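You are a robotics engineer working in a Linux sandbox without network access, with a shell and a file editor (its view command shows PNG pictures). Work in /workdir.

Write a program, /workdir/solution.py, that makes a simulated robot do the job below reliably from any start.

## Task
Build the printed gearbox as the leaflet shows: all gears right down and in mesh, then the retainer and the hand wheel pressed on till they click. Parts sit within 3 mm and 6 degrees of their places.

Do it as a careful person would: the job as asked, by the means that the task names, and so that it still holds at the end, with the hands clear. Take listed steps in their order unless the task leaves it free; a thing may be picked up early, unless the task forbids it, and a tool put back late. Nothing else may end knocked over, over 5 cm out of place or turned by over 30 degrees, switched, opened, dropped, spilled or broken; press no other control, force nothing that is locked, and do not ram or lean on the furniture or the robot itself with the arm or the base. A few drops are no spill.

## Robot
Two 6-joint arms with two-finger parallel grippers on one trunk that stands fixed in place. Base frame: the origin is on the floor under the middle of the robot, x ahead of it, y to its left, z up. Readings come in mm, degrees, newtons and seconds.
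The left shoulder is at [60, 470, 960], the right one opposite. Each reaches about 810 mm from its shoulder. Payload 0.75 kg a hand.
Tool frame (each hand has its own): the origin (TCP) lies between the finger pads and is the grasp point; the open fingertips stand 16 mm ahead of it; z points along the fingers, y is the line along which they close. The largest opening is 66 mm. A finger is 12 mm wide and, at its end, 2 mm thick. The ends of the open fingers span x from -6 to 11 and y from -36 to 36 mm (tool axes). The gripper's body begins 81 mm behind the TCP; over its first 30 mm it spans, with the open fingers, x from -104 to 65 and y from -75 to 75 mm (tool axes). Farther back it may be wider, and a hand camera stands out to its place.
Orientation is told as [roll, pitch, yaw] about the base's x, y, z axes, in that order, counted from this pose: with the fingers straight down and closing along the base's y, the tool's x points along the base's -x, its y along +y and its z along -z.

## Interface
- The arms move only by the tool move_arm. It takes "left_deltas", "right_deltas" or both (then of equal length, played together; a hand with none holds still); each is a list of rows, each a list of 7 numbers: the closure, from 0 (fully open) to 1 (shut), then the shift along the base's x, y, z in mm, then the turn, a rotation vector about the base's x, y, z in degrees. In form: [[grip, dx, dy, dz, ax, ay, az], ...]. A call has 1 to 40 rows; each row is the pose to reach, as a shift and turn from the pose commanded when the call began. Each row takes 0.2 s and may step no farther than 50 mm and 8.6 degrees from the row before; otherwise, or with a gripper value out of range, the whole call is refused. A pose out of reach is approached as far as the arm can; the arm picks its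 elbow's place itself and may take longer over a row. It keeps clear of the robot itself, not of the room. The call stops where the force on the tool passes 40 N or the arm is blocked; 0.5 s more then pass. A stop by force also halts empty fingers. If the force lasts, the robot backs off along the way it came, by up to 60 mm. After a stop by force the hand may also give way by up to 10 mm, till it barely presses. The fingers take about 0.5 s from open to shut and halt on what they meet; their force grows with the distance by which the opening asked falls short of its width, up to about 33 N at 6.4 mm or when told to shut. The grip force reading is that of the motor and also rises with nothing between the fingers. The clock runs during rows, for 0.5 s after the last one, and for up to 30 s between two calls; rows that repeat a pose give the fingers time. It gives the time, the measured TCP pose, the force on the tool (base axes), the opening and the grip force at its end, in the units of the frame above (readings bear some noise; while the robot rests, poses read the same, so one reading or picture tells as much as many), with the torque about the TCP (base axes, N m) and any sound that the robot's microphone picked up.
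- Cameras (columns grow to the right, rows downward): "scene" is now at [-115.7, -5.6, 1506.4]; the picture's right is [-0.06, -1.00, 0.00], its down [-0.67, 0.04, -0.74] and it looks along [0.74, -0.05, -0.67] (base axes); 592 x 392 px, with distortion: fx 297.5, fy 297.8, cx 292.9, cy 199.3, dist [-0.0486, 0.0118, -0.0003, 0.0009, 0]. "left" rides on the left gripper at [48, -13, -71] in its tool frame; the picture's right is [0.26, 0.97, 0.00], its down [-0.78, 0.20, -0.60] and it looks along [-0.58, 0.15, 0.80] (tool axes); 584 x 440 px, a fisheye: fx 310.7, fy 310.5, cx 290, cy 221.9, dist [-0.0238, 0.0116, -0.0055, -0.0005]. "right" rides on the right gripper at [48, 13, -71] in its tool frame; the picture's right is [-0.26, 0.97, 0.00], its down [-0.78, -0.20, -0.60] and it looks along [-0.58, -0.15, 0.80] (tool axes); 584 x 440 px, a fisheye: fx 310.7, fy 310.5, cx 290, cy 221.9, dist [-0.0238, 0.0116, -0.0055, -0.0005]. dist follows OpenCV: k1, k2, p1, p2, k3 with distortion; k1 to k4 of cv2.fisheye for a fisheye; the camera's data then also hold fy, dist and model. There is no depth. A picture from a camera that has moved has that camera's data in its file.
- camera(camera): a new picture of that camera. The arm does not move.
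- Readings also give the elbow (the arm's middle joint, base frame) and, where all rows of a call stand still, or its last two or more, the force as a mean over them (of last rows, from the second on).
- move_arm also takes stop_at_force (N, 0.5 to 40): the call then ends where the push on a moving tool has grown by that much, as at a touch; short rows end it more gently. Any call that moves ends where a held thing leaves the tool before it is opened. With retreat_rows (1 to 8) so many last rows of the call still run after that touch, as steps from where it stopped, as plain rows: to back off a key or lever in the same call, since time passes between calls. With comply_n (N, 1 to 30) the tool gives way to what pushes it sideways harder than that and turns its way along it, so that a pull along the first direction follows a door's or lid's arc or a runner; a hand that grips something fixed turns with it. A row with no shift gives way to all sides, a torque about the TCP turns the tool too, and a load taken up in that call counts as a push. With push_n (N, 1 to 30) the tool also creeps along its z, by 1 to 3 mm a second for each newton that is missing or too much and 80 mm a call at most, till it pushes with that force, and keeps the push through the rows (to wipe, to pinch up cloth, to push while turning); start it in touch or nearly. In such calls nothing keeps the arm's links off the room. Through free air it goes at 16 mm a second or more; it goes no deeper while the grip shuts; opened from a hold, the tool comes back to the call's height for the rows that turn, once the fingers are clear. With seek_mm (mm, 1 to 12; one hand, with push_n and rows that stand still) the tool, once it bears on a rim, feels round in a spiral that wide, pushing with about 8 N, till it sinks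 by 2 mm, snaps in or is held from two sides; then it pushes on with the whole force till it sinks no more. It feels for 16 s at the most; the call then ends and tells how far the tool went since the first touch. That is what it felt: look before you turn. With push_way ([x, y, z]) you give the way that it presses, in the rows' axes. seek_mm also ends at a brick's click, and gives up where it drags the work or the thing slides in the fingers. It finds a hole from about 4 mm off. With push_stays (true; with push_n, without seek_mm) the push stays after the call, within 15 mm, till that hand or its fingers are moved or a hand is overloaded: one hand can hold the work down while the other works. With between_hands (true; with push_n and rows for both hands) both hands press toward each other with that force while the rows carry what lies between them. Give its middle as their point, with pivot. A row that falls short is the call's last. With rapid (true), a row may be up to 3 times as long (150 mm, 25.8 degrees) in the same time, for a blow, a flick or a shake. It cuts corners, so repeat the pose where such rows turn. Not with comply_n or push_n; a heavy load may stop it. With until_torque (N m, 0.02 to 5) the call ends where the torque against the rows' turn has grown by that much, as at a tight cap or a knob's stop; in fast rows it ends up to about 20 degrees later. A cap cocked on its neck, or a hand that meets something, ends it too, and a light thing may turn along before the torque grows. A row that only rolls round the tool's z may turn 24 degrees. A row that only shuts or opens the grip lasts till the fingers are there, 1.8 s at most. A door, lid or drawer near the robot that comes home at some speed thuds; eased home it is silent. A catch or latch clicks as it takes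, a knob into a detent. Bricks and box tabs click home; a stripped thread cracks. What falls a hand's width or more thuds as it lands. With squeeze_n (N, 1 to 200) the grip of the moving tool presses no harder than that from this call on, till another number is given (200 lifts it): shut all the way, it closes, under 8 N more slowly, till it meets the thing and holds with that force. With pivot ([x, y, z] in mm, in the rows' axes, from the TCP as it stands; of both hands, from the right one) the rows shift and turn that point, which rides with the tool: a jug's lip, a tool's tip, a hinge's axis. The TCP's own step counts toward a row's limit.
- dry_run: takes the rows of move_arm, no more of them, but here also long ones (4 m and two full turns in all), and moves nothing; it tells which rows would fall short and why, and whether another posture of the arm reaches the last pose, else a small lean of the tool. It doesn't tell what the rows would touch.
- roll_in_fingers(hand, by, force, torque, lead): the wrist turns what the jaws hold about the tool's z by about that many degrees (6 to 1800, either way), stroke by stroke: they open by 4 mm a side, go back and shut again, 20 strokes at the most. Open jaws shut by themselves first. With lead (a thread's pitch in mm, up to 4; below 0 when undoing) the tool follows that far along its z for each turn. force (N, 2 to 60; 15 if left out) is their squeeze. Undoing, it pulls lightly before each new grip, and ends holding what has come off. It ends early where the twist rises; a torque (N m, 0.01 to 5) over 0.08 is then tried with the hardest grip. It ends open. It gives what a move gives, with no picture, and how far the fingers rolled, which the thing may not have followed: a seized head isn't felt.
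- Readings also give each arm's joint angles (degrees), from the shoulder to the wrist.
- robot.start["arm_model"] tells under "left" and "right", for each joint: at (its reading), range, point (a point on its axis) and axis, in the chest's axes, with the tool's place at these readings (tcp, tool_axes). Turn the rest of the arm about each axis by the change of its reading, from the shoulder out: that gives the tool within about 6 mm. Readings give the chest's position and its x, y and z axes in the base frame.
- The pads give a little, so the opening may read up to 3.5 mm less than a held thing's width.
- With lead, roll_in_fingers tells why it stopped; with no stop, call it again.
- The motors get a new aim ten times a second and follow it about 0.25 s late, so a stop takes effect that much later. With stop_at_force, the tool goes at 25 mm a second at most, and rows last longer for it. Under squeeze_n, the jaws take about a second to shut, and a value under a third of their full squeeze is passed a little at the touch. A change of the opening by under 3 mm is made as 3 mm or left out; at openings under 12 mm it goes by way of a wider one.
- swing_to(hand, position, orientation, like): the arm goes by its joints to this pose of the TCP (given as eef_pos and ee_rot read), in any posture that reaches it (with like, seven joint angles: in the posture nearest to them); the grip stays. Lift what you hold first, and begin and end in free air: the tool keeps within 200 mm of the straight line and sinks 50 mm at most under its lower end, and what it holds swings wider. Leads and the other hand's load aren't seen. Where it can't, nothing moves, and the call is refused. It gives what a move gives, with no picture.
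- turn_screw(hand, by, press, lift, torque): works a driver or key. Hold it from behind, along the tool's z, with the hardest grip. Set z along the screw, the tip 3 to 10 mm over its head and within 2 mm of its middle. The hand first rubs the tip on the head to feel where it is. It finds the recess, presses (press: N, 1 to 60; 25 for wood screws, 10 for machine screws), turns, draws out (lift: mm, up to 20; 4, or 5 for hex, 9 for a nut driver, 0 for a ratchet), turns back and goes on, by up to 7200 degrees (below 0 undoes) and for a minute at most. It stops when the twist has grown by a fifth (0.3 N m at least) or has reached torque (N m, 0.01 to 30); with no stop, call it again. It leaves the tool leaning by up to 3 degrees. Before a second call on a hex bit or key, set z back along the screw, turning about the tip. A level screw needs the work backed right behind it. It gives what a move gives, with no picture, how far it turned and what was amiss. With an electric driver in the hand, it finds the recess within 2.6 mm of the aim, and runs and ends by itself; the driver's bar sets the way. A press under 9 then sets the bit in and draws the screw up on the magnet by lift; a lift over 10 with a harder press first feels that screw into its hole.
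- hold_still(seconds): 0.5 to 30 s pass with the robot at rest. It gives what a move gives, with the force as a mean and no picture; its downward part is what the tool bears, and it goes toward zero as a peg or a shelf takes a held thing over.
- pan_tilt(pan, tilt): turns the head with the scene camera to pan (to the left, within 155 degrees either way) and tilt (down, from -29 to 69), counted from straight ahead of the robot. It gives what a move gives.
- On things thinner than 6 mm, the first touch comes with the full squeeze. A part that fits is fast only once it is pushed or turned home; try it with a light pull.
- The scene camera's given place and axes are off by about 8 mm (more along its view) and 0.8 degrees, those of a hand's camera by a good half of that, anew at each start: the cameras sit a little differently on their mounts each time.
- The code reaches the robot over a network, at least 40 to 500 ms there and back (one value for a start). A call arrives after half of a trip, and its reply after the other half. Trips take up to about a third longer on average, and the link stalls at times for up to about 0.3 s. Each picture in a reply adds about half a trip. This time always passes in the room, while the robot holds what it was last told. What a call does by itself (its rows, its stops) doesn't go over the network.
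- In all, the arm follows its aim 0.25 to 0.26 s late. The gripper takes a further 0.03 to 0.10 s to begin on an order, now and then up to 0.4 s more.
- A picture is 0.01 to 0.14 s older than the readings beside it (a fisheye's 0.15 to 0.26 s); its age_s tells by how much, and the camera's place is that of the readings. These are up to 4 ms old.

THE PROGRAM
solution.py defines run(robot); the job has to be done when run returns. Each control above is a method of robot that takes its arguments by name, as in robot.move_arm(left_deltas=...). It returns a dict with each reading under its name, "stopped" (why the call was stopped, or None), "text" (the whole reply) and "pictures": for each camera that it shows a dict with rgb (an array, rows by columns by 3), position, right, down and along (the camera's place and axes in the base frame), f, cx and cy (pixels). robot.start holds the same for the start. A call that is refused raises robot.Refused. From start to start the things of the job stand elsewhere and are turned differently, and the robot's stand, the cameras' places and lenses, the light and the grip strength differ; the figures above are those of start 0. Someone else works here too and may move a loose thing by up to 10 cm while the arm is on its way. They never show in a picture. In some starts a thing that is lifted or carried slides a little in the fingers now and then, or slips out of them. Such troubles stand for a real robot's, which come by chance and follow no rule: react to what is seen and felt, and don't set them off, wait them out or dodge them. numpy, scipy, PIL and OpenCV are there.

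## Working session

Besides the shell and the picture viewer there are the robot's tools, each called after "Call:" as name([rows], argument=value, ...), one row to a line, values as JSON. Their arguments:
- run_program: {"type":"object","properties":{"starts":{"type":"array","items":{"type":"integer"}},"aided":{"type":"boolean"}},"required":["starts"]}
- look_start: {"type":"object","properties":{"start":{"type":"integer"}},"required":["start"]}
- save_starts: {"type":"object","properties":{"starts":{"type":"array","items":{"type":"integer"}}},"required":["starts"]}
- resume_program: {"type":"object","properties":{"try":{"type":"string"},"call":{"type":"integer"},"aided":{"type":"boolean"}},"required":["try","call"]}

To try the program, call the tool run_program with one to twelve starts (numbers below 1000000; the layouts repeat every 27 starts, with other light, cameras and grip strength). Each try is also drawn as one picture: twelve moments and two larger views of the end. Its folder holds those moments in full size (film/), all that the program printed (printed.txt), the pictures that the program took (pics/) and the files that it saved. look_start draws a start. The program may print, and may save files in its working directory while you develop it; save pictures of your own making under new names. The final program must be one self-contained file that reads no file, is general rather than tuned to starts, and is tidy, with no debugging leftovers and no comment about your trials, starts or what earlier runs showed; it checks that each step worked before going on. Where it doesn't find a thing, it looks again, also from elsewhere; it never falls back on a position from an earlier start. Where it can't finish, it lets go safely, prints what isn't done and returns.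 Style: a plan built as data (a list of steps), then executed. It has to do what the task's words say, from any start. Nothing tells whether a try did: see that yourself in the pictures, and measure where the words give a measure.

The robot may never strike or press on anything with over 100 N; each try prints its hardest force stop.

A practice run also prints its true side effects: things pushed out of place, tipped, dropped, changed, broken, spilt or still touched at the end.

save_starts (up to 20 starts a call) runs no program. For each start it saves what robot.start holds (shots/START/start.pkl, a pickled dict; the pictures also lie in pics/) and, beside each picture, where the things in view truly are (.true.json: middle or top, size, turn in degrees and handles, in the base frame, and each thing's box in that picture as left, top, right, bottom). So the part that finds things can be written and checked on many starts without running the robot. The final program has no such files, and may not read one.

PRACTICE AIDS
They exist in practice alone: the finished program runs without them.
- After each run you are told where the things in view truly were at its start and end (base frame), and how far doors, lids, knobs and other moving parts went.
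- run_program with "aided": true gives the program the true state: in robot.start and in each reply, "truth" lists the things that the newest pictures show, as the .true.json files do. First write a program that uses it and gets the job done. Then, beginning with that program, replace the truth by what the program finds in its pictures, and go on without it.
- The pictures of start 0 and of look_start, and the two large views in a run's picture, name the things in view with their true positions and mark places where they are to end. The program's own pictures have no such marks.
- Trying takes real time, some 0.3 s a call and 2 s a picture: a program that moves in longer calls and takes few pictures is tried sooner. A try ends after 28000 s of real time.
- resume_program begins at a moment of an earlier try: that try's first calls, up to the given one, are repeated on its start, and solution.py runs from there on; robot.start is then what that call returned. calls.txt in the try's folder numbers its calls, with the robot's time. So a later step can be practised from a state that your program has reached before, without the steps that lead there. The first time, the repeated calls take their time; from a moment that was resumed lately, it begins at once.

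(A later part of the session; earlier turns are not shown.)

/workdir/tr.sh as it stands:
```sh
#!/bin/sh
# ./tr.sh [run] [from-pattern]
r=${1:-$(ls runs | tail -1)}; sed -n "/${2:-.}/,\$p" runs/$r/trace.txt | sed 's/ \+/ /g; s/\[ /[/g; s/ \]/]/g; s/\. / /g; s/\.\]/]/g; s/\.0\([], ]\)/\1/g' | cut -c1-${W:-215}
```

```bash
cd /workdir; ./tr.sh 024_start3
```

```text
[0 0+0s] == find the base and the parts
[22 31+32s] base [555.6 -6.1 748.9] 0.32 board [549.9 -5.2 748.9] left [0.3 0 0.1 0.3 0.2 0.5] [47.2 -10.7 -69.6] right [0.1 0 0.1 1.3 -1.7 -3.2] [46.2 14.2 -73.5]
[22 31+32s] sun ge [436.1 184.3 748.9] tilt 0 yaw -1 s0.81 d263
[22 31+32s] planet [406.8 -93.4 738.9] tilt 0 yaw 31 s0.96 d240
[22 31+32s] planet [474 -201.1 748.9] tilt 0 yaw 16 s0.93 d274
[22 31+32s] planet [628.8 -110.5 748.9] tilt 1 yaw 5 s0.92 d222
[22 31+32s] ring g [605.9 143.8 748.9] tilt 0 yaw 3 s0.64 d197
[22 31+32s] retain [591.8 -205.3 748.9] tilt 0 yaw 20 s0.91 d265
[22 31+32s] hand w [503.9 118.8 748.9] tilt 0 yaw 10 s0.76 d181
[22 31+32s] == sun gear onto the centre pin
[22 31+32s] plan left sun ge [436.1 184.3 748.9] tilt 0 yaw -1 s0.81 d263 cost 0.5 pick hd -6 ln 40 open 34 -> home [556 -6] hd -35 ln 40 drop 0 q [55 56 29]
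[25 33+48s] plan left sun ge [436.9 185.8 750.3] tilt 0 yaw -2 s0.83 d146 cost 0.2 pick hd -7 ln 40 open 34 -> home [556 -6] hd -35 ln 40 drop 0 q [55 56 29]
[32 34+61s] held sun gear m0.57 open 10.4 change [-0.3 0.5 0.6 0.6 -0.1 -0.2] tip [6.1 -0.5 43.6]
[32 34+61s] put cost 0 home [556 -6] hd -35 ln 40 drop 0 q [55 56 29]
[34 34+68s] miss [-1.2 1 26.6 0.2 0.2 -0] m0.62 a0.68/0.89 F [-0.4 1 1] TRUE [-1 1 66] t1 y150 base [555 -10 -90]
[36 34+70s] miss [1 -0.8 19.4 0.1 0.1 -0.1] m0.60 a0.69/0.80 F [-3.9 4.1 1.6] TRUE [1 -1 58] t0 y150 base [555 -10 -90]
[41 34+82s] lower True [-2.8 3.8 -2.9 0.9 0.8]
[42 34+82s] miss [-0.5 0.5 6.8 0.1 -0 -0] m0.61 a0.70/0.81 F [1.5 -1.4 0.8] TRUE [0 0 46] t0 y150 base [555 -10 -90]
[44 34+91s] lower True [1.5 1.1]
[45 34+92s] miss [-0.1 0.1 -0.2 0 -0.1 -0] m0.60 a0.69/0.75 F [-4.7 4.9 1.1] TRUE [0 0 39] t0 y150 base [556 -11 -90]
[50 37+100s] inspect PLACED sun gear a0.68/0.90 m0.67/0.88 [0 0 0.5 -0.2 -0.4] TRUE [0 0 39] t0 y150 base [556 -11 -90]
[50 37+100s] == first planet gear onto a tall pin
[50 45+100s] plan right planet [406.8 -93.4 738.9] tilt 0 yaw 31 s0.92 d240 cost 3.1 pick hd 1 ln 60 open 38 -> home [586 -6] hd 75 ln 60 drop 0 q [64 55 40]
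[53 52+114s] plan right planet [406.3 -94.1 739.1] tilt 0 yaw 1 s0.94 d117 cost 2.7 pick hd 1 ln 60 open 38 -> home [586 -6] hd 75 ln 60 drop 0 q [64 55 40]
[60 52+128s] held planet gear m0.60 open 14.8 change [-0.1 0.2 0.8 0.1 0.1 -0.2] tip [1 -0.2 19.9]
[60 52+128s] put cost 1.9 home [586 -6] hd 75 ln 60 drop 0 q [64 55 40]
[63 53+142s] miss [-0.9 0.1 43.7 0.1 0.1 -0.1] m0.53 a0.71/0.90 F [-5.8 -3.2 2.1] TRUE [29 2 65] t1 y165 base [556 -11 -90]
[65 53+145s] miss [0.1 0.9 37.2 0.7 -0.2 -0.1] m0.53 a0.65/0.88 F [-3.5 -2.3 1.5] TRUE [30 2 59] t1 y165 base [556 -11 -90]
[71 53+161s] lower False [2.3 1.5 1.5 2.9 3]
[72 53+162s] miss [2.1 1.5 32.5 -0.3 -0.7 -0.2] m0.55 a0.64/0.89 F [0.4 1 -1.1] TRUE [32 3 54] t2 y165 base [556 -11 -90]
[74 53+164s] miss [0.3 -0.3 35 -0.9 -0.2 -0] m0.56 a0.62/0.90 F [7.2 4.4 -3.4] TRUE [30 1 57] t2 y165 base [556 -11 -90]
[78 53+177s] lower True [0.2 1.5 0.7 2.3]
[79 53+178s] miss [-0.5 -0.2 25.7 -0.7 -0.2 -0] m0.54 a0.60/0.88 F [-4.8 -2.8 2.3] TRUE [30 1 47] t4 y165 base [556 -11 -90]
[84 53+206s] lower False [2.3 3.1 2.8 6.7]
[85 54+207s] miss [-0.8 0.1 16.7 0.6 -0.6 -0.2] m0.55 a0.46/0.87 F [2.4 -0.2 -0.8] TRUE [31 2 38] t3 y165 base [558 -11 -87]
[87 54+216s] lower False [5.3]
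[88 54+217s] miss [-0.4 1.8 16.8 0.3 -0.1 -0.3] m0.54 a0.49/0.85 F [2.7 0.4 -0.8] TRUE [30 3 39] t3 y165 base [561 -12 -85]
[93 57+228s] inspect PLACED planet gear a0.56/0.90 m0.53/0.84 [-0.2 0.4 -0.6 -0.7 -0.6] TRUE [30 3 22] t0 y175 base [561 -12 -85]
[93 57+228s] == second planet gear onto a tall pin
[93 60+228s] plan right planet [473.8 -200.8 749] tilt 1 yaw 17 s0.80 d220 cost 1.4 pick hd -4 ln 41 open 38 -> home [545 17] hd 30 ln 40 drop 0 q [58 56 31]
[95 63+235s] plan right planet [473.4 -201.2 749.3] tilt 0 yaw 17 s0.92 d149 cost 1 pick hd -3 ln 40 open 38 -> home [545 17] hd 30 ln 40 drop 0 q [58 56 31]
[102 64+247s] held planet gear m0.55 open 14.5 change [-0.7 0.3 -0.1 -0.4 -0.1 -0.2] tip [2.2 -1 19.9]
[102 64+247s] put cost 1 home [545 17] hd 30 ln 40 drop 0 q [58 56 32]
[104 64+254s] miss [-0.2 2.1 45.2 0.5 0 0.1] m0.55 a0.61/0.78 F [-0.2 -0.1 0.6] TRUE [-17 27 67] t0 y-40 base [561 -12 -85]
[106 64+257s] miss [-0.6 0.3 36.7 0.2 0.3 0] m0.55 a0.59/0.73 F [-1.2 -1.3 0.7] TRUE [-18 25 58] t0 y-40 base [561 -12 -85]
[111 64+265s] lower True [1.3 2.1 0.3 0.3 1.1]
[112 64+266s] miss [-0.5 -0.2 25.5 -0.4 -0.1 -0] m0.53 a0.58/0.68 F [-0.6 -0.1 1.1] TRUE [-17 25 47] t1 y-40 base [561 -12 -85]
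[118 64+304s] lower True [1.6 2.7 0.5 1.1 1.3 2]
[119 65+305s] miss [-1.3 -0 0.8 0.3 0.3 0.2] m0.47 a0.54/0.57 F [-3.7 -3.9 2] TRUE [-17 25 22] t0 y-40 base [561 -11 -85]
[124 67+315s] inspect PLACED planet gear a0.59/0.92 m0.61/0.96 [-0.1 0 0.5 0.3 -0.6] TRUE [-17 25 22] t0 y-40 base [561 -11 -85]
[124 67+315s] == third planet gear onto a tall pin
[124 69+315s] plan right planet [629.2 -110 748.9] tilt 0 yaw 5 s1.00 d223 cost 1 pick hd 27 ln 35 open 38 -> home [549 -34] hd 45 ln 35 drop 0 q [52 67 28]
[126 73+321s] plan right planet [629.4 -109.8 748.7] tilt 1 yaw 35 s0.92 d153 cost 0.8 pick hd 27 ln 36 open 38 -> home [549 -34] hd 45 ln 35 drop 0 q [52 67 28]
[133 73+335s] held planet gear m0.54 open 14.8 change [-1.3 0.4 0.3 0.1 0.2 0.3] tip [2.2 -0.5 18.1]
[133 74+335s] put cost 0.8 home [549 -34] hd 45 ln 35 drop 0 q [52 67 28]
[135 74+340s] miss [-0.9 1.4 46.3 -0.4 0.4 0.3] m0.55 a0.60/0.92 F [1.5 0.9 1.3] TRUE [-14 -26 68] t1 y-38 base [561 -11 -85]
[137 74+344s] miss [-0.3 0.8 37 -0.7 0.6 -0.1] m0.56 a0.62/0.91 F [0.5 1.4 0.7] TRUE [-14 -27 58] t1 y-38 base [561 -11 -85]
[142 74+356s] lower True [-2.7 0.1 0.5 0.7 0.9]
[143 74+356s] miss [0.4 0.5 25.7 -0.5 0.3 -0.1] m0.54 a0.62/0.88 F [1.2 0.7 0.9] TRUE [-13 -27 47] t1 y-38 base [561 -11 -85]
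[149 74+391s] lower True [-0.1 1.6 1.1 2.8 1.1 4.2]
[150 75+392s] miss [-0.2 0.1 0.5 0.4 -0.5 0.1] m0.50 a0.57/0.85 F [0.1 -0.4 4.2] TRUE [-13 -27 22] t1 y-38 base [562 -11 -85]
[155 77+403s] inspect PLACED planet gear a0.58/0.92 m0.60/0.99 [-0.2 0.1 1 0.4 -1.1] TRUE [-13 -27 22] t0 y-38 base [562 -11 -85]
[155 77+403s] == ring gear round the planets
[158 80+410s] examined ring g [561.4 179.7 771.8] tilt 18 yaw 3 s0.73 dinf ->
[158 83+410s] plan left ring g [605.4 144.2 749.2] tilt 0 yaw 2 s0.96 d223 cost 1.7 pick hd -68 ln 40 open 33 -> home [563 -7] hd -65 ln 40 drop 0 q [57 60 28]
[160 87+416s] plan left ring g [606.4 143.2 748.1] tilt 0 yaw 2 s0.93 d149 cost 1.7 pick hd -68 ln 40 open 33 -> home [563 -7] hd -65 ln 40 drop 0 q [57 60 28]
[167 88+451s] held ring gear m0.67 open 10.4 change [0.1 0.5 -0.4 0.3 0.2 -0.9] tip [-44.6 -20 6.3]
[167 88+451s] put cost 1 home [563 -7] hd -64 ln 40 drop 0 q [57 60 27]
[169 88+457s] miss [-2.8 -0.9 26.8 -0.3 0.2 -0.4] m0.69 a0.56/0.65 F [0 -0.1 1.4] TRUE [-4 -1 44] t0 y-75 base [562 -11 -85]
[171 89+460s] miss [0.2 0.7 17.2 0.2 0.1 0.1] UNANCHORED m0.68 a0.51/0.55 F [-4.1 3.3 1.3] TRUE [0 1 34] t0 y-74 base [562 -11 -85]
[176 89+477s] lower True [1.4 0.6 -2.7 1.6 -2.5]
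[177 89+477s] miss [0.2 -0 7 0.1 -0.1 -0.4] UNANCHORED m0.65 a0.46/0.53 F [4.1 -4.1 -2.5] TRUE [-1 0 24] t1 y-75 base [562 -11 -85]
[179 89+488s] lower True [0.8 2]
[180 89+489s] miss [0.1 -1.1 0.4 -0.1 0 -0] UNANCHORED m0.59 a0.44/0.49 F [-5.1 4.6 2] TRUE [0 -1 18] t1 y-74 base [562 -11 -85]
[185 91+500s] inspect PLACED ring gear a0.60/0.91 m0.73/0.91 [-0 -0.4 -0.3 -0.1 0.2] TRUE [0 0 17] t0 y-74 base [562 -11 -85]
[185 91+500s] == retainer pressed on till it clicks
[185 92+500s] plan right retain [591.7 -205.7 749.1] tilt 0 yaw 20 s0.74 d257 cost 1 pick hd -40 ln 40 open 48 -> home [562 -7] hd 65 ln 40 drop 0 q [57 55 37]
[188 92+509s] plan right retain [592.8 -204.8 749.3] tilt 0 yaw 20 s0.83 d152 cost 0.7 pick hd -40 ln 40 open 48 -> home [562 -7] hd 65 ln 40 drop 0 q [57 55 37]
[195 93+524s] held retainer m0.58 open 24.4 change [-0.4 0.4 -0.3 -0.1 0.4 0.2] tip [1.7 -3 19.7]
[195 93+524s] put cost 0.2 home [562 -7] hd 65 ln 40 drop 0 q [57 55 37]
[197 93+534s] miss [-2.3 -0.1 46.2 -0.1 -0.4 -0.1] m0.59 a0.60/0.90 F [1.2 0.5 1.4] TRUE [-9 9 84] t0 y34 base [562 -11 -85]
[199 93+537s] miss [-1.7 1 37 0.2 0.1 0.3] m0.58 a0.57/0.87 F [-5 -3.3 0.8] TRUE [-8 10 74] t0 y35 base [562 -11 -85]
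[201 94+540s] miss [1.1 0.5 34.1 -0.1 -0.2 -0.1] m0.59 a0.58/0.88 F [-1.1 -1.1 0.5] TRUE [-5 10 72] t0 y34 base [562 -11 -85]
[204 94+550s] lower True [1.1 1.7 0.8]
[205 94+551s] miss [-1.1 0.2 26 0.2 0.3 0.4] m0.60 a0.55/0.83 F [-5 -4.3 0.8] TRUE [-7 10 63] t1 y34 base [562 -11 -85]
[211 94+583s] lower True [1.3 0.7 0.8 2.4 2 4.5]
[212 95+584s] miss [0.4 0.2 1.8 -0.2 -0.5 0.1] m0.61 a0.52/0.82 F [-0.3 -0.9 4.5] TRUE [-6 9 39] t1 y34 base [562 -11 -86]
[213 95+593s] bear -> [-0.7 -0.7 8.9] 809.4
[214 95+599s] bear -> [-1.4 -1 11.8] 809.4
[215 95+605s] bear -> [4.2 2.9 16.6] 809.4
[216 95+612s] bear -> [0.7 0.4 22] 809.3
[217 95+618s] SAID ['heard: snap']
[217 95+618s] bear -> [0.6 0.6 23.8] 808.6
[218 95+625s] bear -> [2.9 2.9 26.8] 808.4
[224 96+638s] inspect PLACED retainer a0.57/0.84 m0.60/0.92 [0.1 -0 0.3 0.3 -0.2] TRUE [-6 9 38] t0 y34 base [562 -11 -86]
[224 96+638s] == hand wheel pressed on till it clicks
[224 96+638s] plan left hand w [503.4 119 750.6] tilt 0 yaw 12 s0.80 d139 cost 0.6 pick hd -8 ln 40 open 55 -> home [563 -7] hd -35 ln 40 drop 0 q [55 54 31]
[227 97+646s] plan left hand w [502.3 118.4 750.8] tilt 0 yaw 12 s0.89 d137 cost 0.2 pick hd -8 ln 40 open 55 -> home [563 -7] hd -35 ln 40 drop 0 q [55 54 31]
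[234 97+657s] held hand wheel m0.47 open 32.2 change [-1.1 0.3 0 0.3 -0.1 0.1] tip [5.3 -1.8 7.8]
[234 97+657s] put cost 0 home [563 -7] hd -35 ln 40 drop 0 q [55 54 31]
[236 97+663s] miss [-0.4 -0.2 25.4 -0.1 -0.1 0.2] m0.52 a0.55/0.78 F [-4 5.4 0.7] TRUE [1 -1 90] t1 y-19 base [562 -11 -86]
[238 98+667s] miss [-0.8 -0.5 15.7 0.1 0.2 -0] m0.50 a0.51/0.75 F [0.4 -0.9 1.5] TRUE [0 -1 81] t0 y-19 base [562 -11 -86]
[244 98+692s] lower False [1.9 -3 4.2 4 6.2]
[245 99+694s] miss [0.1 -0.8 10.9 1.6 0.7 -0.4] m0.44 a0.51/0.75 F [-0.8 0 1.2] TRUE [2 -1 76] t3 y-20 base [562 -12 -86]
[247 100+698s] miss [-0.3 0.9 13 0.9 1.1 0] m0.45 a0.52/0.75 F [5.4 -6.1 -4.2] TRUE [1 1 78] t2 y-19 base [562 -12 -86]
[251 100+716s] lower False [-1.8 2.6 6.7]
[252 100+717s] miss [2.4 -3 12.5 0.2 0.1 -0.3] m0.47 a0.54/0.73 F [-1.4 2.7 0.2] TRUE [4 -3 77] t1 y-20 base [562 -12 -86]
[254 101+721s] miss [-0.3 0.2 12.5 0.8 0.5 -0.3] m0.49 a0.52/0.75 F [5.6 -6.2 -2.3] TRUE [1 0 78] t1 y-20 base [562 -12 -86]
[258 101+739s] lower False [-2.7 2.3 3.6]
[259 101+740s] miss [-0 -0.7 10.7 0.1 0.1 -0.3] m0.46 a0.52/0.71 F [-1.2 2.5 -0.3] TRUE [1 -1 76] t0 y-20 base [563 -12 -86]
[260 101+775s] SAID ['the left tool went since the first touch: [-2.2, -0.3, -8.3]', 'stopped in row 5 (left hand): it sank and bears again, or is held from two sides; CM']
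[261 101+778s] seek
[262 102+779s] SLID hand wheel m0.42 open 32.5 change [-2.3 0.6 0.8 2.9 11.4 -2] tip [6.2 -1.7 9]
[262 103+779s] miss [-1 0.1 6.1 5 8.5 -0.1] m0.42 a0.52/0.73 F [0.6 0.6 -0.5] TRUE [2 -1 71] t10 y-22 base [564 -13 -86]
[262 103+779s] TROUBLE in move the left arm can't reach
[262 103+779s] TROUBLE in lower the left arm can't reach
[262 103+779s] TROUBLE in thread the left arm can't reach
[262 103+779s] TROUBLE in deliver the left arm can't reach
[262 103+779s] RECOVER [('left', 32.5, 'hand wheel'), ('right', 66.1, None)]
[262 103+779s] put cost 0.4 spot [475 -56] hd -30 ln 57 drop 0 q [57 73 24]
[268 103+804s] lower True [1.9 1.8 4.3]
[273 104+814s] examined hand w [475.1 -55.5 748.9] tilt 0 yaw -12 s0.46 dinf -> hand w [474.9 -54.9 751.5] tilt 0 yaw 18 s0.90 d172
[273 104+814s] plan right hand w [474.9 -54.9 751.5] tilt 0 yaw 18 s0.90 d172 cost 0.5 pick hd 68 ln 35 open 55 -> home [564 -9] hd 50 ln 35 drop 0 q [56 51 40]
[276 105+821s] plan right hand w [475.3 -57.2 751.1] tilt 0 yaw 18 s0.87 d141 cost 0.1 pick hd 68 ln 35 open 55 -> home [564 -9] hd 50 ln 35 drop 0 q [56 51 40]
[283 105+834s] held hand wheel m0.51 open 32.5 change [-0.6 -0.5 0.1 -0.4 0.3 0] tip [3.5 3.9 6.8]
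[283 105+834s] put cost 0 home [564 -9] hd 50 ln 36 drop 0 q [56 52 39]
[285 106+839s] miss [0.8 -0.2 23.8 0.4 -0.4 -0.1] m0.54 a0.57/0.90 F [-5.4 -5.3 0.3] TRUE [2 1 89] t1 y-34 base [564 -13 -86]
[287 106+843s] miss [1.4 0.2 17.1 0.2 -0.3 -0.2] m0.54 a0.56/0.88 F [-4.9 -4.4 0.1] TRUE [2 1 82] t1 y-34 base [564 -13 -86]
[289 107+847s] miss [0.3 -0.4 11.8 0.1 0 0.1] m0.53 a0.54/0.86 F [-1.2 -1.5 2.1] TRUE [1 1 77] t0 y-34 base [564 -13 -86]
[291 107+860s] lower False [4.7]
[292 107+862s] miss [0.9 -0 12.1 0.3 -2.4 -0.2] m0.52 a0.53/0.86 F [1.1 0.6 0] TRUE [4 1 78] t1 y-34 base [565 -13 -86]
[294 108+871s] miss [1.7 -0.6 16.7 0 1 0.1] m0.53 a0.55/0.87 F [-5.8 -4.5 0.7] TRUE [4 2 82] t2 y-34 base [564 -13 -86]
[296 108+875s] miss [-0.5 -0.9 13 -0.8 1 0.1] m0.52 a0.54/0.87 F [1.8 0.6 1.2] TRUE [1 3 79] t2 y-34 base [564 -13 -86]
[299 108+911s] lower True [1.7 1.4 2.8]
[300 109+912s] miss [-1.4 -6.3 0.4 -4.6 -1.2 2.6] m0.49 a0.49/0.82 F [2.9 1.2 2.8] TRUE [-1 1 68] t4 y-31 base [564 -13 -86]
[301 109+924s] bear -> [0.5 -1.1 7.5] 827.3
[302 109+931s] bear -> [2.3 1.4 11.5] 826.5
[303 109+939s] SAID ['heard: snap']
[303 109+939s] bear -> [-2.9 -3 16.1] 825.7
[304 109+946s] bear -> [6.1 4.3 22.7] 825.4
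[310 110+968s] inspect PLACED hand wheel a0.50/0.83 m0.47/0.88 [-0.5 0.4 0.6 -0.4 -0.4] TRUE [0 1 66] t0 y-36 base [564 -13 -86]
[310 110+968s] == hands clear
[312 110+973s] end
```

View /workdir/runs/024_start3/film.png

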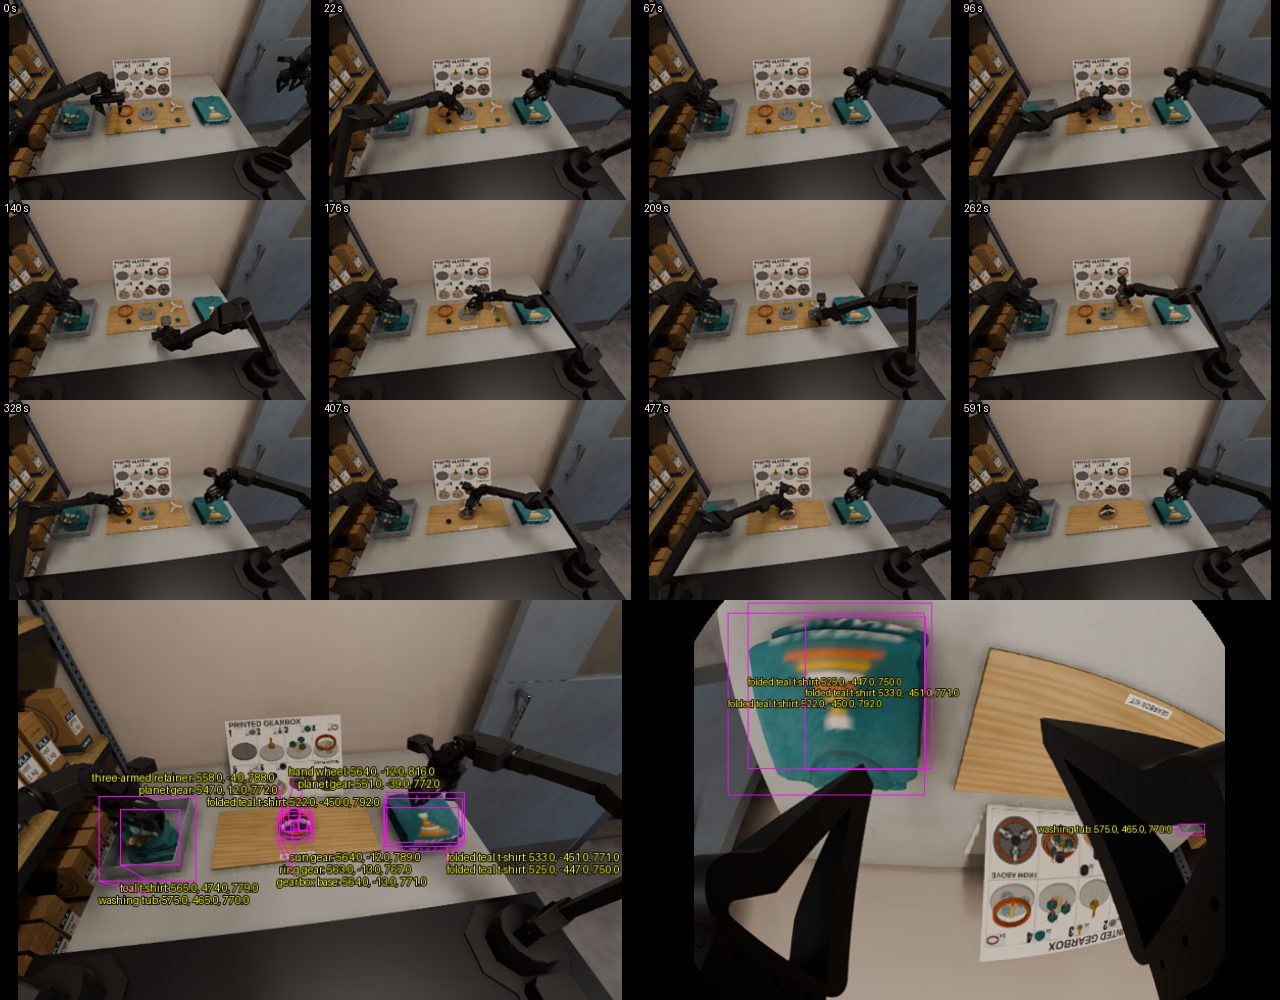

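```bash
cd /workdir; W=170 ./tr.sh 024_start28 | grep -v "bear ->" | sed 's/ base \[.*//; s/^\[\([0-9]*\) [0-9+]*s\]/\1/'
```

```text
0 == find the base and the parts
22
22 sun ge [406.8 224 738.7] tilt 1 yaw 21 s0.60 d366
22 planet [472.9 -152.3 748.6] tilt 0 yaw 16 s0.92 d289
22 planet [628.8 -63.1 748.7] tilt 1 yaw 5 s0.91 d207
22 planet [406.2 -39 738.6] tilt 0 yaw 5 s0.60 d240
22 ring g [596.9 202.7 748.9] tilt 0 yaw -1 s0.67 d199
22 retain [590.6 -158.1 748.7] tilt 0 yaw 20 s0.84 d258
22 hand w [471.8 182.7 748.7] tilt 0 yaw 17 s0.81 d294
22 == sun gear onto the centre pin
22 plan left sun ge [406.8 224 738.7] tilt 1 yaw 21 s0.60 d366 cost 0.4 pick hd 1 ln 34 open 34 -> home [556 42] hd -20 ln 35 drop 0 q [52 61 37]
25 plan left sun ge [406.8 221.4 739.5] tilt 1 yaw 4 s0.87 d138 cost 0.1 pick hd -1 ln 36 open 34 -> home [556 42] hd -10 ln 35 drop 0 q [54 56 44]
32 held sun gear m0.58 open 10.4 change [-0.7 0.2 0.7 0.2 -0.6 1] tip [6.1 -0.6 42.2]
32 put cost 0 home [556 42] hd -11 ln 35 drop 0 q [54 56 44]
34 miss [-0.7 0.5 26.6 -0 -0 0.1] m0.60 a0.63/0.92 F [-1.7 1.6 1.1] TRUE [0 0 65] t1 y-34
36 miss [1 -0.8 21.1 -0.2 -0.4 0] m0.60 a0.65/0.93 F [-3.7 2.3 0.8] TRUE [2 -1 60] t1 y-34
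38 miss [-0.1 -0.5 19.4 0.1 0.2 -0.1] m0.60 a0.64/0.91 F [-4.4 4.5 1] TRUE [1 -1 58] t1 y-34
43 lower False [-1.8 1 0.9 5.3]
44 miss [2.4 -0.4 16.3 0 -0.6 -0.1] m0.59 a0.64/0.88 F [-2.2 2.9 0.2] TRUE [3 -1 55] t0 y-34
46 miss [0.8 0.4 17.3 0.1 -0.3 0] m0.59 a0.65/0.88 F [6.1 -6 -2.4] TRUE [1 0 56] t1 y-34
50 lower True [1.3 0.9 0.8 1.5]
51 miss [-0.7 0.1 8.5 0.1 0.5 0] m0.59 a0.65/0.92 F [-0.1 0.4 1.5] TRUE [0 0 47] t1 y-33
53 lower True [1.6 2.7]
54 miss [-0.3 -0.1 0.3 0.1 0.2 0] m0.57 a0.67/0.91 F [-0.9 0 2.7] TRUE [1 -1 39] t1 y-33
59 inspect PLACED sun gear a0.64/0.91 m0.65/0.88 [0 0 -0.3 0.2 0.2] TRUE [1 -1 39] t0 y-33
59 == first planet gear onto a tall pin
61 examined planet [406.2 -39 738.6] tilt 0 yaw 5 s0.58 dinf -> planet [628.8 -63.1 748.7] tilt 1 yaw 5 s0.86 d207 planet [410.4 -37.3 740.3] tilt 0 yaw 21 s0.6
61 plan left planet [410.4 -37.3 740.3] tilt 0 yaw 21 s0.64 d162 cost 2.5 pick hd -78 ln 55 open 38 -> home [587 41] hd -80 ln 55 drop 0 q [63 55 45]
63 plan left planet [411.3 -36.5 743.5] tilt 18 yaw 21 s0.92 d119 cost 2.6 pick hd -107 ln 54 open 38 -> home [587 41] hd -80 ln 50 drop 0 q [63 51 46]
65 plan left planet [411.7 -35.8 744.2] tilt 18 yaw 22 s0.90 d125 cost 2.4 pick hd -107 ln 54 open 38 -> home [587 41] hd -80 ln 50 drop 0 q [63 51 46]
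72 held planet gear m0.54 open 14.8 change [-0.7 0.4 1.6 0.7 0.3 0.6] tip [-0.5 -1.5 19]
72 put cost 1.7 home [587 41] hd -80 ln 50 drop 0 q [63 52 45]
74 miss [-1.1 3.2 41.9 1 0.7 0.3] m0.52 a0.67/0.84 F [-3.5 1.4 1.9] TRUE [30 2 63] t4 y109
76 miss [1.3 0.8 37.7 0.6 0.2 0.3] m0.52 a0.66/0.80 F [-5.4 3.4 1.2] TRUE [32 -1 59] t3 y109
78 miss [0.6 0 35.7 0.1 -0.3 0] m0.53 a0.67/0.82 F [0.3 -0.2 0.3] TRUE [32 -1 57] t2 y109
82 lower True [1.4 1.7 3.2 1.4]
83 miss [-0.7 0.6 23.3 0.4 0.7 0] m0.50 a0.59/0.76 F [-0.9 0.6 1.4] TRUE [30 -1 45] t3 y109
88 lower True [1.5 2.4 1.8 2.2 2]
89 miss [-1.2 0.4 1.8 -0.1 -0.7 0.2] m0.45 a0.47/0.67 F [-3.6 2.9 2] TRUE [30 -2 23] t2 y109
94 inspect PLACED planet gear a0.59/0.92 m0.58/0.95 [0 0 -0.3 0.4 -0.4] TRUE [30 -2 22] t0 y109
94 == second planet gear onto a tall pin
94 plan right planet [474.4 -153.8 748.6] tilt 0 yaw 21 s0.66 d241 cost 2.6 pick hd 9 ln 50 open 38 -> home [545 68] hd 35 ln 50 drop 0 q [63 51 22]
97 plan right planet [472.7 -154.7 749.3] tilt 1 yaw 17 s0.87 d134 cost 2.3 pick hd 4 ln 51 open 38 -> home [545 68] hd 35 ln 50 drop 0 q [63 51 22]
104 held planet gear m0.59 open 14.8 change [-0.1 0.1 0.7 0.1 0.3 0.2] tip [2 -0.5 19.4]
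104 put cost 1.7 home [545 68] hd 34 ln 51 drop 0 q [64 51 22]
106 miss [-1.2 -1.4 43 -0.3 0.5 -0] m0.56 a0.62/0.74 F [-0.9 -1.3 0.9] TRUE [-14 26 65] t1 y-44
108 miss [1 0.1 39.6 0 0 -0.2] m0.57 a0.63/0.73 F [-1 -2.4 1.7] TRUE [-12 27 61] t1 y-44
114 lower True [1.4 1.5 1.5 1.2 2.5 2.3]
115 miss [-0.3 -0.2 26.2 -0 -0.1 0] m0.57 a0.60/0.69 F [-4.5 -4.5 2.3] TRUE [-13 27 48] t1 y-44
121 lower True [2.3 3 0.9 2.1 2.1 3.4]
122 miss [-0.4 -0.5 0.3 -0.5 -0.1 0] m0.51 a0.55/0.59 F [0.3 0.5 3.4] TRUE [-13 27 22] t1 y-44
127 inspect PLACED planet gear a0.58/0.92 m0.62/0.96 [0.1 -0.1 0.1 0.6 -0.1] TRUE [-12 27 22] t0 y-44
127 == third planet gear onto a tall pin
127 plan right planet [628.6 -62.8 748.6] tilt 0 yaw 4 s0.97 d239 cost 1.5 pick hd 34 ln 40 open 38 -> home [542 19] hd 45 ln 40 drop 0 q [56 60 25]
129 plan right planet [628.5 -63.2 750.2] tilt 0 yaw 34 s0.94 d142 cost 1.3 pick hd 34 ln 40 open 38 -> home [542 19] hd 45 ln 40 drop 0 q [56 60 25]
136 held planet gear m0.56 open 14.8 change [-1.4 -0 -0.2 0.2 -0 -0.5] tip [3.3 0.1 20.8]
136 put cost 0.8 home [542 19] hd 45 ln 40 drop 0 q [57 59 25]
138 miss [-1.1 3.5 46.5 -0.4 -0.1 0.2] m0.53 a0.56/0.88 F [1.1 0.5 1] TRUE [-18 -21 68] t1 y-45
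140 miss [0.3 1.7 38.1 0.1 0.4 -0] m0.52 a0.60/0.87 F [0.2 0 2.1] TRUE [-17 -23 59] t0 y-45
142 miss [0.6 0.3 36.5 -0.9 0.8 0.1] m0.54 a0.58/0.85 F [1.9 1.8 1.3] TRUE [-17 -24 58] t1 y-45
147 lower True [-2.4 1.6 3.5 0.4 0.6]
148 miss [-0.5 -0.4 25.1 -0 0 0.1] m0.53 a0.60/0.87 F [-0.3 0.5 0.6] TRUE [-17 -25 46] t1 y-45
154 lower True [1.6 0.8 1.9 1.3 1.2 1.9]
155 miss [-0.7 -0.8 0.6 0.2 -0.8 0.1] m0.51 a0.56/0.89 F [0.8 1.3 1.9] TRUE [-18 -24 22] t0 y-45
160 inspect PLACED planet gear a0.58/0.93 m0.60/1.00 [-0.1 -0 0.8 0.9 -0.7] TRUE [-18 -25 22] t0 y-45
160 == ring gear round the planets
160 plan left ring g [596.6 202.3 749.1] tilt 0 yaw 8 s0.78 d219 cost 1.6 pick hd -74 ln 35 open 33 -> home [562 44] hd -85 ln 35 drop 0 q [54 64 45]
163 plan left ring g [597 202.6 748.3] tilt 0 yaw -1 s0.95 d150 cost 1.4 pick hd -73 ln 35 open 33 -> home [562 44] hd -75 ln 35 drop 0 q [53 67 37]
170 held ring gear m0.65 open 10.4 change [0.1 0.5 0.3 0.3 0.2 -0.6] tip [-45.2 -18.4 6.4]
170 put cost 0.7 home [562 44] hd -74 ln 35 drop 0 q [53 68 36]
172 miss [-2.1 -0.6 24.9 -0.4 0.1 -0.3] m0.65 a0.50/0.69 F [-1.8 1.1 0.9] TRUE [-3 -1 42] t1 y77
174 miss [0.2 0.2 18.5 0 0 -0.3] m0.63 a0.51/0.63 F [-3.5 1.7 0.5] TRUE [-1 0 36] t0 y77
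179 lower True [0.5 0.3 0.8 1.5 0.9]
180 miss [-0.1 -0.2 6.3 0.4 0.2 0.2] m0.60 a0.43/0.57 F [1 -0.2 0.9] TRUE [-1 -1 24] t0 y77
182 lower True [2.3 1.9]
183 miss [-0.4 -0.1 0.4 0 -0.6 -3.2] m0.57 a0.39/0.56 F [-4.4 1.9 1.9] TRUE [-1 0 18] t1 y77
188 inspect PLACED ring gear a0.58/0.90 m0.70/0.90 [-0.1 -0.4 -0.5 -0.2 0.4] TRUE [-1 0 17] t0 y77
188 == retainer pressed on till it clicks
191 examined retain [586.1 -159.7 779.1] tilt 165 yaw 11 s0.55 dinf -> retain [591.9 -157.3 748.7] tilt 0 yaw 20 s0.95 d184
191 plan right retain [591.9 -157.3 748.7] tilt 0 yaw 20 s0.95 d184 cost 2.1 pick hd -25 ln 50 open 48 -> home [562 44] hd 70 ln 50 drop 0 q [64 47 33]
193 plan right retain [591.6 -158.2 749.9] tilt 0 yaw 20 s0.72 d142 cost 1.7 pick hd -30 ln 50 open 48 -> home [562 44] hd 65 ln 50 drop 0 q [62 51 28]
200 held retainer m0.50 open 24.8 change [-1 0.9 -0.1 -0.4 0.1 0.3] tip [2.6 -3 21.5]
200 put cost 0.7 home [562 44] hd 65 ln 50 drop 0 q [62 50 28]
202 miss [-0.7 -0 44.8 0.3 0.1 0.3] m0.46 a0.58/0.89 F [-0.7 -0.1 1.4] TRUE [-6 10 82] t0 y25
204 miss [1.7 0.2 39.4 0.2 -0.3 -0.1] m0.48 a0.59/0.88 F [-3 -2.4 1] TRUE [-3 11 77] t0 y25
206 miss [-0.3 -0.1 37 0.2 0.1 -0.2] m0.47 a0.58/0.87 F [0.5 0.7 0.8] TRUE [-5 10 74] t1 y25
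210 lower True [1 0.2 0.9 1.1]
211 miss [-0.3 -0 27 0.1 0.3 0] m0.48 a0.57/0.88 F [-0.2 -0.4 1.1] TRUE [-5 10 64] t1 y25
218 lower False [0.6 1.5 1.5 1.7 3.6 8]
219 miss [0.3 0.4 6.3 0 0.3 -0.3] m0.49 a0.52/0.86 F [1.5 1.3 0.2] TRUE [-4 10 43] t0 y25
221 lower False [7.1]
222 miss [-0.1 -0 5.7 0.2 0.5 -0.7] m0.48 a0.51/0.86 F [0.9 0.3 -1.5] TRUE [-5 10 43] t1 y25
226 SAID ['heard: snap']
233 inspect PLACED retainer a0.56/0.88 m0.59/0.95 [0 -0.1 0.4 0 -0.1] TRUE [-4 10 38] t0 y25
233 == hand wheel pressed on till it clicks
233 plan left hand w [472.2 183.5 750.3] tilt 0 yaw 17 s0.78 d147 cost 0.5 pick hd 7 ln 35 open 55 -> home [561 44] hd -10 ln 35 drop 0 q [54 55 45]
236 plan left hand w [470.3 182.3 750.4] tilt 0 yaw 18 s0.88 d136 cost 0.2 pick hd 8 ln 35 open 55 -> home [561 44] hd -10 ln 35 drop 0 q [54 55 45]
243 held hand wheel m0.48 open 32.6 change [-0.6 -0 0.2 0.1 0.2 -0.3] tip [4.8 -0.7 7.9]
243 put cost 0 home [561 44] hd -9 ln 36 drop 0 q [54 55 46]
245 miss [-0.8 1.1 26.1 0 -0.4 0.2] m0.51 a0.54/0.87 F [-4.1 5.8 -0.1] TRUE [1 1 91] t1 y-153
247 miss [0.6 -0.9 17.9 -0.1 -0.2 -0.1] m0.51 a0.52/0.88 F [-4 4.6 0.9] TRUE [2 -1 83] t0 y-154
251 lower False [0.9 0.6 6.4]
252 miss [1.6 0.1 12.5 0.1 -0.1 -0.2] m0.51 a0.50/0.87 F [-1.5 2.7 0.2] TRUE [3 0 78] t0 y-154
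254 miss [0.8 -0.6 13.7 -0.1 -0.1 -0] m0.50 a0.49/0.86 F [5.8 -5.8 -2.2] TRUE [2 -1 79] t0 y-154
258 lower True [2 0.4 1.8 1.2]
259 miss [-0.4 -0.6 5.7 0.7 2.1 -0.1] m0.47 a0.49/0.84 F [-0.5 -0.2 1.2] TRUE [1 -1 71] t3 y-154
262 lower False [-2.2 5.1]
263 miss [0.2 -0.1 1.8 0.4 0.1 -0.1] m0.49 a0.50/0.82 F [-1.5 1.2 0.8] TRUE [1 0 67] t1 y-154
266 SAID ['heard: snap']
273 inspect PLACED hand wheel a0.54/0.85 m0.54/0.86 [-0.2 0.1 0.3 0.1 -0.2] TRUE [0 0 66] t0 y-154
273 == hands clear
275 end
```

```bash
cd /workdir; W=170 ./tr.sh 024_start20 | grep -v "bear ->" | sed 's/ base \[.*//; s/^\[\([0-9]*\) [0-9+]*s\]/\1/'
```

```text
0 == find the base and the parts
22
22 sun ge [456.9 125 748.5] tilt 0 yaw 16 s0.81 d313
22 planet [626.1 -171.9 748.5] tilt 0 yaw 3 s0.89 d218
22 planet [469.3 -259 748.5] tilt 0 yaw 15 s0.86 d288
22 planet [473.7 -180.4 748.6] tilt 0 yaw 1 s0.86 d177
22 ring g [582.3 78.5 748.9] tilt 0 yaw 2 s0.69 d186
22 retain [587.3 -266.3 748.6] tilt 0 yaw 19 s0.89 d271
22 hand w [479.7 53.5 748.5] tilt 0 yaw 31 s0.77 d228
22 == sun gear onto the centre pin
22 plan right sun ge [456.9 125 748.5] tilt 0 yaw 16 s0.81 d313 cost 1 pick hd 66 ln 45 open 34 -> home [555 -66] hd 65 ln 45 drop 0 q [47 76 26]
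24 plan right sun ge [457.4 126 748.4] tilt 1 yaw 16 s0.77 d148 cost 0.7 pick hd 66 ln 45 open 34 -> home [555 -66] hd 65 ln 45 drop 0 q [47 76 26]
31 held sun gear m0.51 open 10.4 change [-1.1 -1.7 0.8 -0.8 0.3 0.9] tip [5.8 6.8 43.6]
31 put cost 0 home [555 -66] hd 66 ln 46 drop 0 q [48 75 27]
33 miss [-0 -1.7 27.7 -0.8 0.2 0] m0.51 a0.68/0.75 F [0.1 0.5 1.8] TRUE [0 -1 66] t0 y136
35 miss [-0.2 -0.9 21.1 -0.1 -0.3 -0] m0.50 a0.69/0.70 F [0.3 0.1 0.9] TRUE [0 0 59] t1 y136
41 lower True [1.5 1 0.6 3.7 1.2 2]
42 miss [-0.5 -0.9 9.2 -0.2 0.3 -0] m0.53 a0.68/0.77 F [-4.5 -4.2 2] TRUE [1 0 47] t1 y137
44 lower True [1.8 3.4]
45 miss [-0.6 -1.1 1.1 -0.2 0.1 -0.1] m0.51 a0.67/0.80 F [-6.4 -4 3.4] TRUE [0 0 39] t1 y138
50 inspect PLACED sun gear a0.60/0.91 m0.60/0.95 [-0.2 0 0.4 0.4 -0.4] TRUE [0 0 39] t0 y137
50 == first planet gear onto a tall pin
50 plan right planet [625.4 -171.6 748.5] tilt 0 yaw 3 s0.96 d228 cost 1.7 pick hd 6 ln 35 open 38 -> home [586 -66] hd 0 ln 35 drop 0 q [60 49 47]
52 plan right planet [625.7 -171.6 749.3] tilt 0 yaw 32 s0.88 d155 cost 1.3 pick hd 6 ln 35 open 38 -> home [586 -66] hd 0 ln 35 drop 0 q [60 49 47]
59 held planet gear m0.52 open 14.6 change [-0.7 0.4 0 -0.2 -0.2 0.2] tip [2.5 -1.3 20.4]
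59 put cost 1.2 home [586 -66] hd -1 ln 35 drop 0 q [61 48 49]
61 miss [-1.1 0.9 43.8 -0 -0.2 0.3] m0.55 a0.65/0.94 F [1.3 0.6 1.3] TRUE [29 1 66] t1 y-62
63 miss [0.3 1.5 37.9 0.1 -0.2 0] m0.54 a0.64/0.91 F [-4.3 -5 0.4] TRUE [31 1 60] t1 y-63
65 miss [0.4 1.2 37.5 0.1 -0.4 0] m0.54 a0.63/0.89 F [-0.6 -0.5 0.6] TRUE [31 1 60] t1 y-63
70 lower True [1.3 1.2 0.5 0.5 1.2]
71 miss [0 -0.3 26 -0 0.1 -0.1] m0.54 a0.60/0.83 F [-0.5 0.6 1.2] TRUE [31 0 48] t1 y-63
77 lower True [1.3 1.7 1.5 2 1.8 3.5]
78 miss [-0.9 -0.1 1 -0.1 0.3 -0.1] m0.48 a0.55/0.66 F [-4.1 -3.2 3.5] TRUE [30 0 22] t1 y-63
83 inspect PLACED planet gear a0.59/0.91 m0.59/0.86 [-0 -0 -0.6 -0.1 -0.3] TRUE [30 0 22] t0 y-63
83 == second planet gear onto a tall pin
83 plan right planet [473.7 -180.4 748.6] tilt 0 yaw 1 s0.80 d177 cost 1.3 pick hd -7 ln 35 open 38 -> home [541 -40] hd 20 ln 35 drop 0 q [52 67 31]
85 plan right planet [473.3 -179.3 748.7] tilt 0 yaw -1 s0.91 d154 cost 0.9 pick hd -8 ln 35 open 38 -> home [541 -40] hd 20 ln 35 drop 0 q [52 67 31]
92 held planet gear m0.53 open 14.8 change [-1.3 0.1 0.5 -0.4 -0.3 0.1] tip [3.1 -0.5 19.2]
92 put cost 0.9 home [541 -40] hd 20 ln 35 drop 0 q [52 66 31]
94 miss [-0.6 0.3 46.3 -0 -0.2 0] m0.53 a0.56/0.79 F [1.7 0.6 2.5] TRUE [-15 27 68] t1 y-62
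96 miss [-1.4 0.1 36.8 -0.1 -0.3 0.1] m0.52 a0.58/0.75 F [-1.7 -1.5 1.3] TRUE [-15 27 58] t1 y-62
98 miss [0.3 1.4 35.2 -0.1 -0.1 0.2] m0.52 a0.57/0.78 F [-4.4 -4.3 0.9] TRUE [-14 28 57] t1 y-62
102 lower False [0.8 2.8 5.2]
103 miss [0.7 0.6 32 -0.4 0.1 0.2] m0.50 a0.56/0.75 F [-1.7 -1.2 -1.4] TRUE [-13 27 53] t3 y-61
105 miss [-0.6 -0.2 34.2 -0.4 0.6 0.1] m0.48 a0.52/0.64 F [4.1 4.7 -2.2] TRUE [-14 26 56] t3 y-61
109 lower True [-3.3 0.4 0.6 1.2]
110 miss [-0.4 -0.2 25.7 -0.3 0.5 -0.1] m0.48 a0.52/0.64 F [-4.5 -5.1 1.2] TRUE [-14 27 47] t3 y-61
115 lower False [1.2 1.2 3.9 6.2]
116 miss [-0.1 0.8 11.8 -0.1 0 0.5] UNANCHORED m0.47 a0.53/0.55 F [-0.2 0.1 0.8] TRUE [-14 27 33] t2 y-61
119 lower True [0.9 1 3.1]
120 miss [-1.1 -0.3 0.9 -0.1 0.2 0.4] m0.42 a0.51/0.56 F [0.7 1 3.1] TRUE [-15 26 22] t2 y-61
125 inspect PLACED planet gear a0.54/0.93 m0.56/0.97 [-0 -0 -0.1 0.2 -0.6] TRUE [-15 26 22] t0 y-63
125 == third planet gear onto a tall pin
125 plan right planet [469.4 -259.2 748.5] tilt 0 yaw 16 s0.92 d182 cost 1.3 pick hd -14 ln 35 open 38 -> home [540 -90] hd -5 ln 35 drop 0 q [51 69 44]
127 plan right planet [469 -259 749.2] tilt 1 yaw 16 s0.89 d152 cost 0.9 pick hd -13 ln 36 open 38 -> home [540 -90] hd -5 ln 35 drop 0 q [51 69 44]
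134 held planet gear m0.56 open 14.6 change [-0.4 0.3 0.6 -0.3 0 -0.2] tip [2 -1.2 19.3]
134 put cost 0.8 home [540 -90] hd -5 ln 35 drop 0 q [51 69 43]
136 SLID planet gear m0.52 open 14.6 change [-1.6 1.2 -3.4 0.4 0.4 0.5] tip [3.4 -2.4 22.7]
136 miss [-3.4 -0.7 39.1 -0.6 1.3 0] m0.52 a0.54/0.77 F [-2.2 -2 0] TRUE [-19 -27 60] t4 y-64
136 put cost 0.9 home [540 -89] hd -7 ln 35 drop 0 q [51 68 44]
138 miss [0.7 0.2 46.3 -0.1 0.6 0.1] m0.55 a0.54/0.78 F [1.2 0.6 1.4] TRUE [-15 -26 68] t2 y-65
140 miss [0.1 -0.1 37.2 -0.1 0.6 -0.2] m0.52 a0.54/0.74 F [0.8 0.5 1.2] TRUE [-15 -26 59] t2 y-66
145 lower True [-1.8 2.1 1.8 1.5 1.7]
146 miss [-0 0.5 25.9 0.2 0.1 -0] m0.51 a0.52/0.65 F [0.4 0.3 1.7] TRUE [-15 -25 47] t2 y-65
152 lower True [1.6 0.7 2.7 1.9 2.3 1.9]
153 miss [-0.6 0.1 0.7 -0 0 -0.1] m0.44 a0.50/0.65 F [-0.3 0.4 1.9] TRUE [-15 -26 22] t1 y-65
158 inspect PLACED planet gear a0.55/0.92 m0.56/0.99 [-0 0.1 1 0.5 -1.1] TRUE [-15 -26 22] t0 y-65
158 == ring gear round the planets
158 plan left ring g [582.3 78.5 748.9] tilt 0 yaw 2 s0.59 d186 cost 2.8 pick hd -70 ln 45 open 33 -> home [557 -63] hd -70 ln 45 drop 0 q [65 47 32]
161 plan left ring g [582.8 78 748.5] tilt 0 yaw 2 s0.93 d150 cost 2.5 pick hd -70 ln 45 open 33 -> home [557 -63] hd -70 ln 45 drop 0 q [65 47 32]
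167 SAID ['stopped in row 5 (left hand): the held thing left the tool; CM']
169 TROUBLE in weigh_up the ring gear is not in the fingers
169 TROUBLE in take the ring gear is not in the fingers
169 RECOVER [('left', 2.8, 'ring gear'), ('right', 66.1, None)]
172 SEARCH [582.4 76.5 748.5]
175 plan left ring g [580.6 78 749.1] tilt 1 yaw 4 s0.97 d208 cost 2.7 pick hd -68 ln 45 open 33 -> home [557 -63] hd -70 ln 45 drop 0 q [65 47 32]
177 plan left ring g [581.6 77.5 748.6] tilt 0 yaw 3 s0.93 d149 cost 2.5 pick hd -69 ln 45 open 33 -> home [557 -63] hd -70 ln 45 drop 0 q [65 47 32]
184 held ring gear m0.71 open 10.1 change [-0.4 2.4 0.9 -0.4 -0.3 -6.1] tip [-42.6 -24.4 5.6]
184 put cost 2.6 home [557 -63] hd -74 ln 45 drop 0 q [66 45 36]
186 miss [-3.9 -1.8 24.9 -0.1 0.3 -0.5] m0.71 a0.55/0.62 F [-3.9 4.1 1.1] TRUE [-4 -2 42] t0 y-178
188 miss [-0.6 -0.8 18.7 -0.2 0.2 0.1] m0.70 a0.51/0.60 F [-2.8 2.5 0.6] TRUE [-1 -1 36] t0 y-177
193 lower True [0.3 1.2 1.8 1.5 2.1]
194 miss [-0.7 1.7 3.8 0.4 -0.2 0] m0.67 a0.46/0.55 F [-5.2 5 2.1] TRUE [-1 2 21] t0 y-177
195 lower True [1.5]
196 miss [-0.7 0.3 1 -0.2 0 -0.2] m0.66 a0.45/0.60 F [-3.1 2.4 1.5] TRUE [-1 0 18] t0 y-177
201 inspect PLACED ring gear a0.61/0.89 m0.75/0.90 [0.1 0.3 -1.3 -0.5 0.4] TRUE [-1 1 17] t0 y-177
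201 == retainer pressed on till it clicks
201 plan right retain [587.6 -266.3 749] tilt 0 yaw 19 s0.70 d165 cost 0.6 pick hd 31 ln 25 open 48 -> home [557 -63] hd 10 ln 25 drop 0 q [56 51 51]
204 plan right retain [587.5 -266.5 748.8] tilt 0 yaw 19 s0.92 d157 cost 0.3 pick hd 31 ln 25 open 48 -> home [557 -63] hd 10 ln 25 drop 0 q [56 51 51]
213 held retainer m0.56 open 24.4 change [0 0 -0.3 0 0.2 0.1] tip [3.6 0.7 19.2]
213 put cost 0.1 home [557 -63] hd 10 ln 25 drop 0 q [56 51 51]
215 miss [-0 1.7 45.9 -0 0.7 1] m0.54 a0.46/0.85 F [-0.3 -0.1 1] TRUE [10 1 84] t0 y-90
217 miss [2 1.1 40.2 -0 0 0.1] m0.55 a0.46/0.85 F [1.2 1.5 1.8] TRUE [12 0 78] t0 y-91
219 miss [0.5 -0.7 40.2 -0.5 1 0.2] m0.55 a0.47/0.86 F [-4.4 -4.1 0.9] TRUE [11 -2 78] t1 y-91
225 lower True [-2.2 -1.4 -0.6 -0.4 1 -1.7]
226 miss [1.5 -0.1 27.2 0.2 -0.1 0.1] m0.56 a0.45/0.86 F [1.8 1.7 -1.7] TRUE [12 -1 66] t1 y-91
232 lower False [-0.3 -1.9 1 -2 7.1]
233 miss [1.8 0.7 6.2 1 -0.6 -0.3] m0.53 a0.39/0.80 F [-2.3 -3.1 -0.1] TRUE [12 1 45] t0 y-91
235 lower True [0.8 1.9]
236 miss [-0.2 -0.8 2.9 -1.1 -0.6 -0.1] m0.57 a0.40/0.76 F [-3.2 -4.2 1.9] TRUE [11 -1 40] t1 y-91
237 lower True [4]
238 miss [0.6 -0.1 1.8 -0.5 -0.8 -0.5] m0.55 a0.41/0.73 F [-0.8 -0.7 4] TRUE [12 0 39] t1 y-91
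243 SAID ['heard: snap']
250 inspect PLACED retainer a0.48/0.86 m0.59/0.91 [0.1 -0.3 0.2 -0.1 -0.2] TRUE [11 -1 38] t0 y-91
250 == hand wheel pressed on till it clicks
250 plan right hand w [480.2 53.8 751.1] tilt 0 yaw 4 s0.83 d141 cost 0.3 pick hd 54 ln 35 open 55 -> home [557 -63] hd 50 ln 35 drop 0 q [46 70 29]
252 plan right hand w [478.8 52 750] tilt 0 yaw 3 s0.88 d146 cost 0.3 pick hd 53 ln 35 open 55 -> home [557 -63] hd 50 ln 35 drop 0 q [46 70 29]
261 held hand wheel m0.45 open 32.5 change [-0.3 -0.3 -0.3 -0.3 0.4 0.1] tip [3.5 4.1 8.5]
261 put cost 0 home [557 -63] hd 50 ln 36 drop 0 q [46 70 28]
263 miss [-0.4 -0.3 24.6 -0.1 -0.2 0.3] m0.51 a0.50/0.87 F [4.5 3.8 -1.8] TRUE [0 0 90] t1 y-93
265 miss [-0.1 0.1 16.4 0.4 -0.2 -0.2] m0.51 a0.47/0.85 F [0.2 0.4 1.7] TRUE [1 0 82] t1 y-93
270 lower True [0.6 0.9 1.2 1.7 0.8]
271 miss [-0.2 -0 6.7 0.2 -0.2 -0.1] m0.48 a0.45/0.80 F [1.1 0.3 0.8] TRUE [1 0 72] t0 y-93
273 lower True [0.6 1.9]
274 miss [0.3 0.4 1.7 0.1 -0.8 0] m0.46 a0.45/0.81 F [-5.4 -4.1 1.9] TRUE [1 1 68] t0 y-93
278 SAID ['heard: snap']
285 inspect PLACED hand wheel a0.47/0.85 m0.45/0.87 [-0.1 -0.1 0.1 0.2 -0.2] TRUE [0 0 66] t0 y-93
285 == hands clear
287 end
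```

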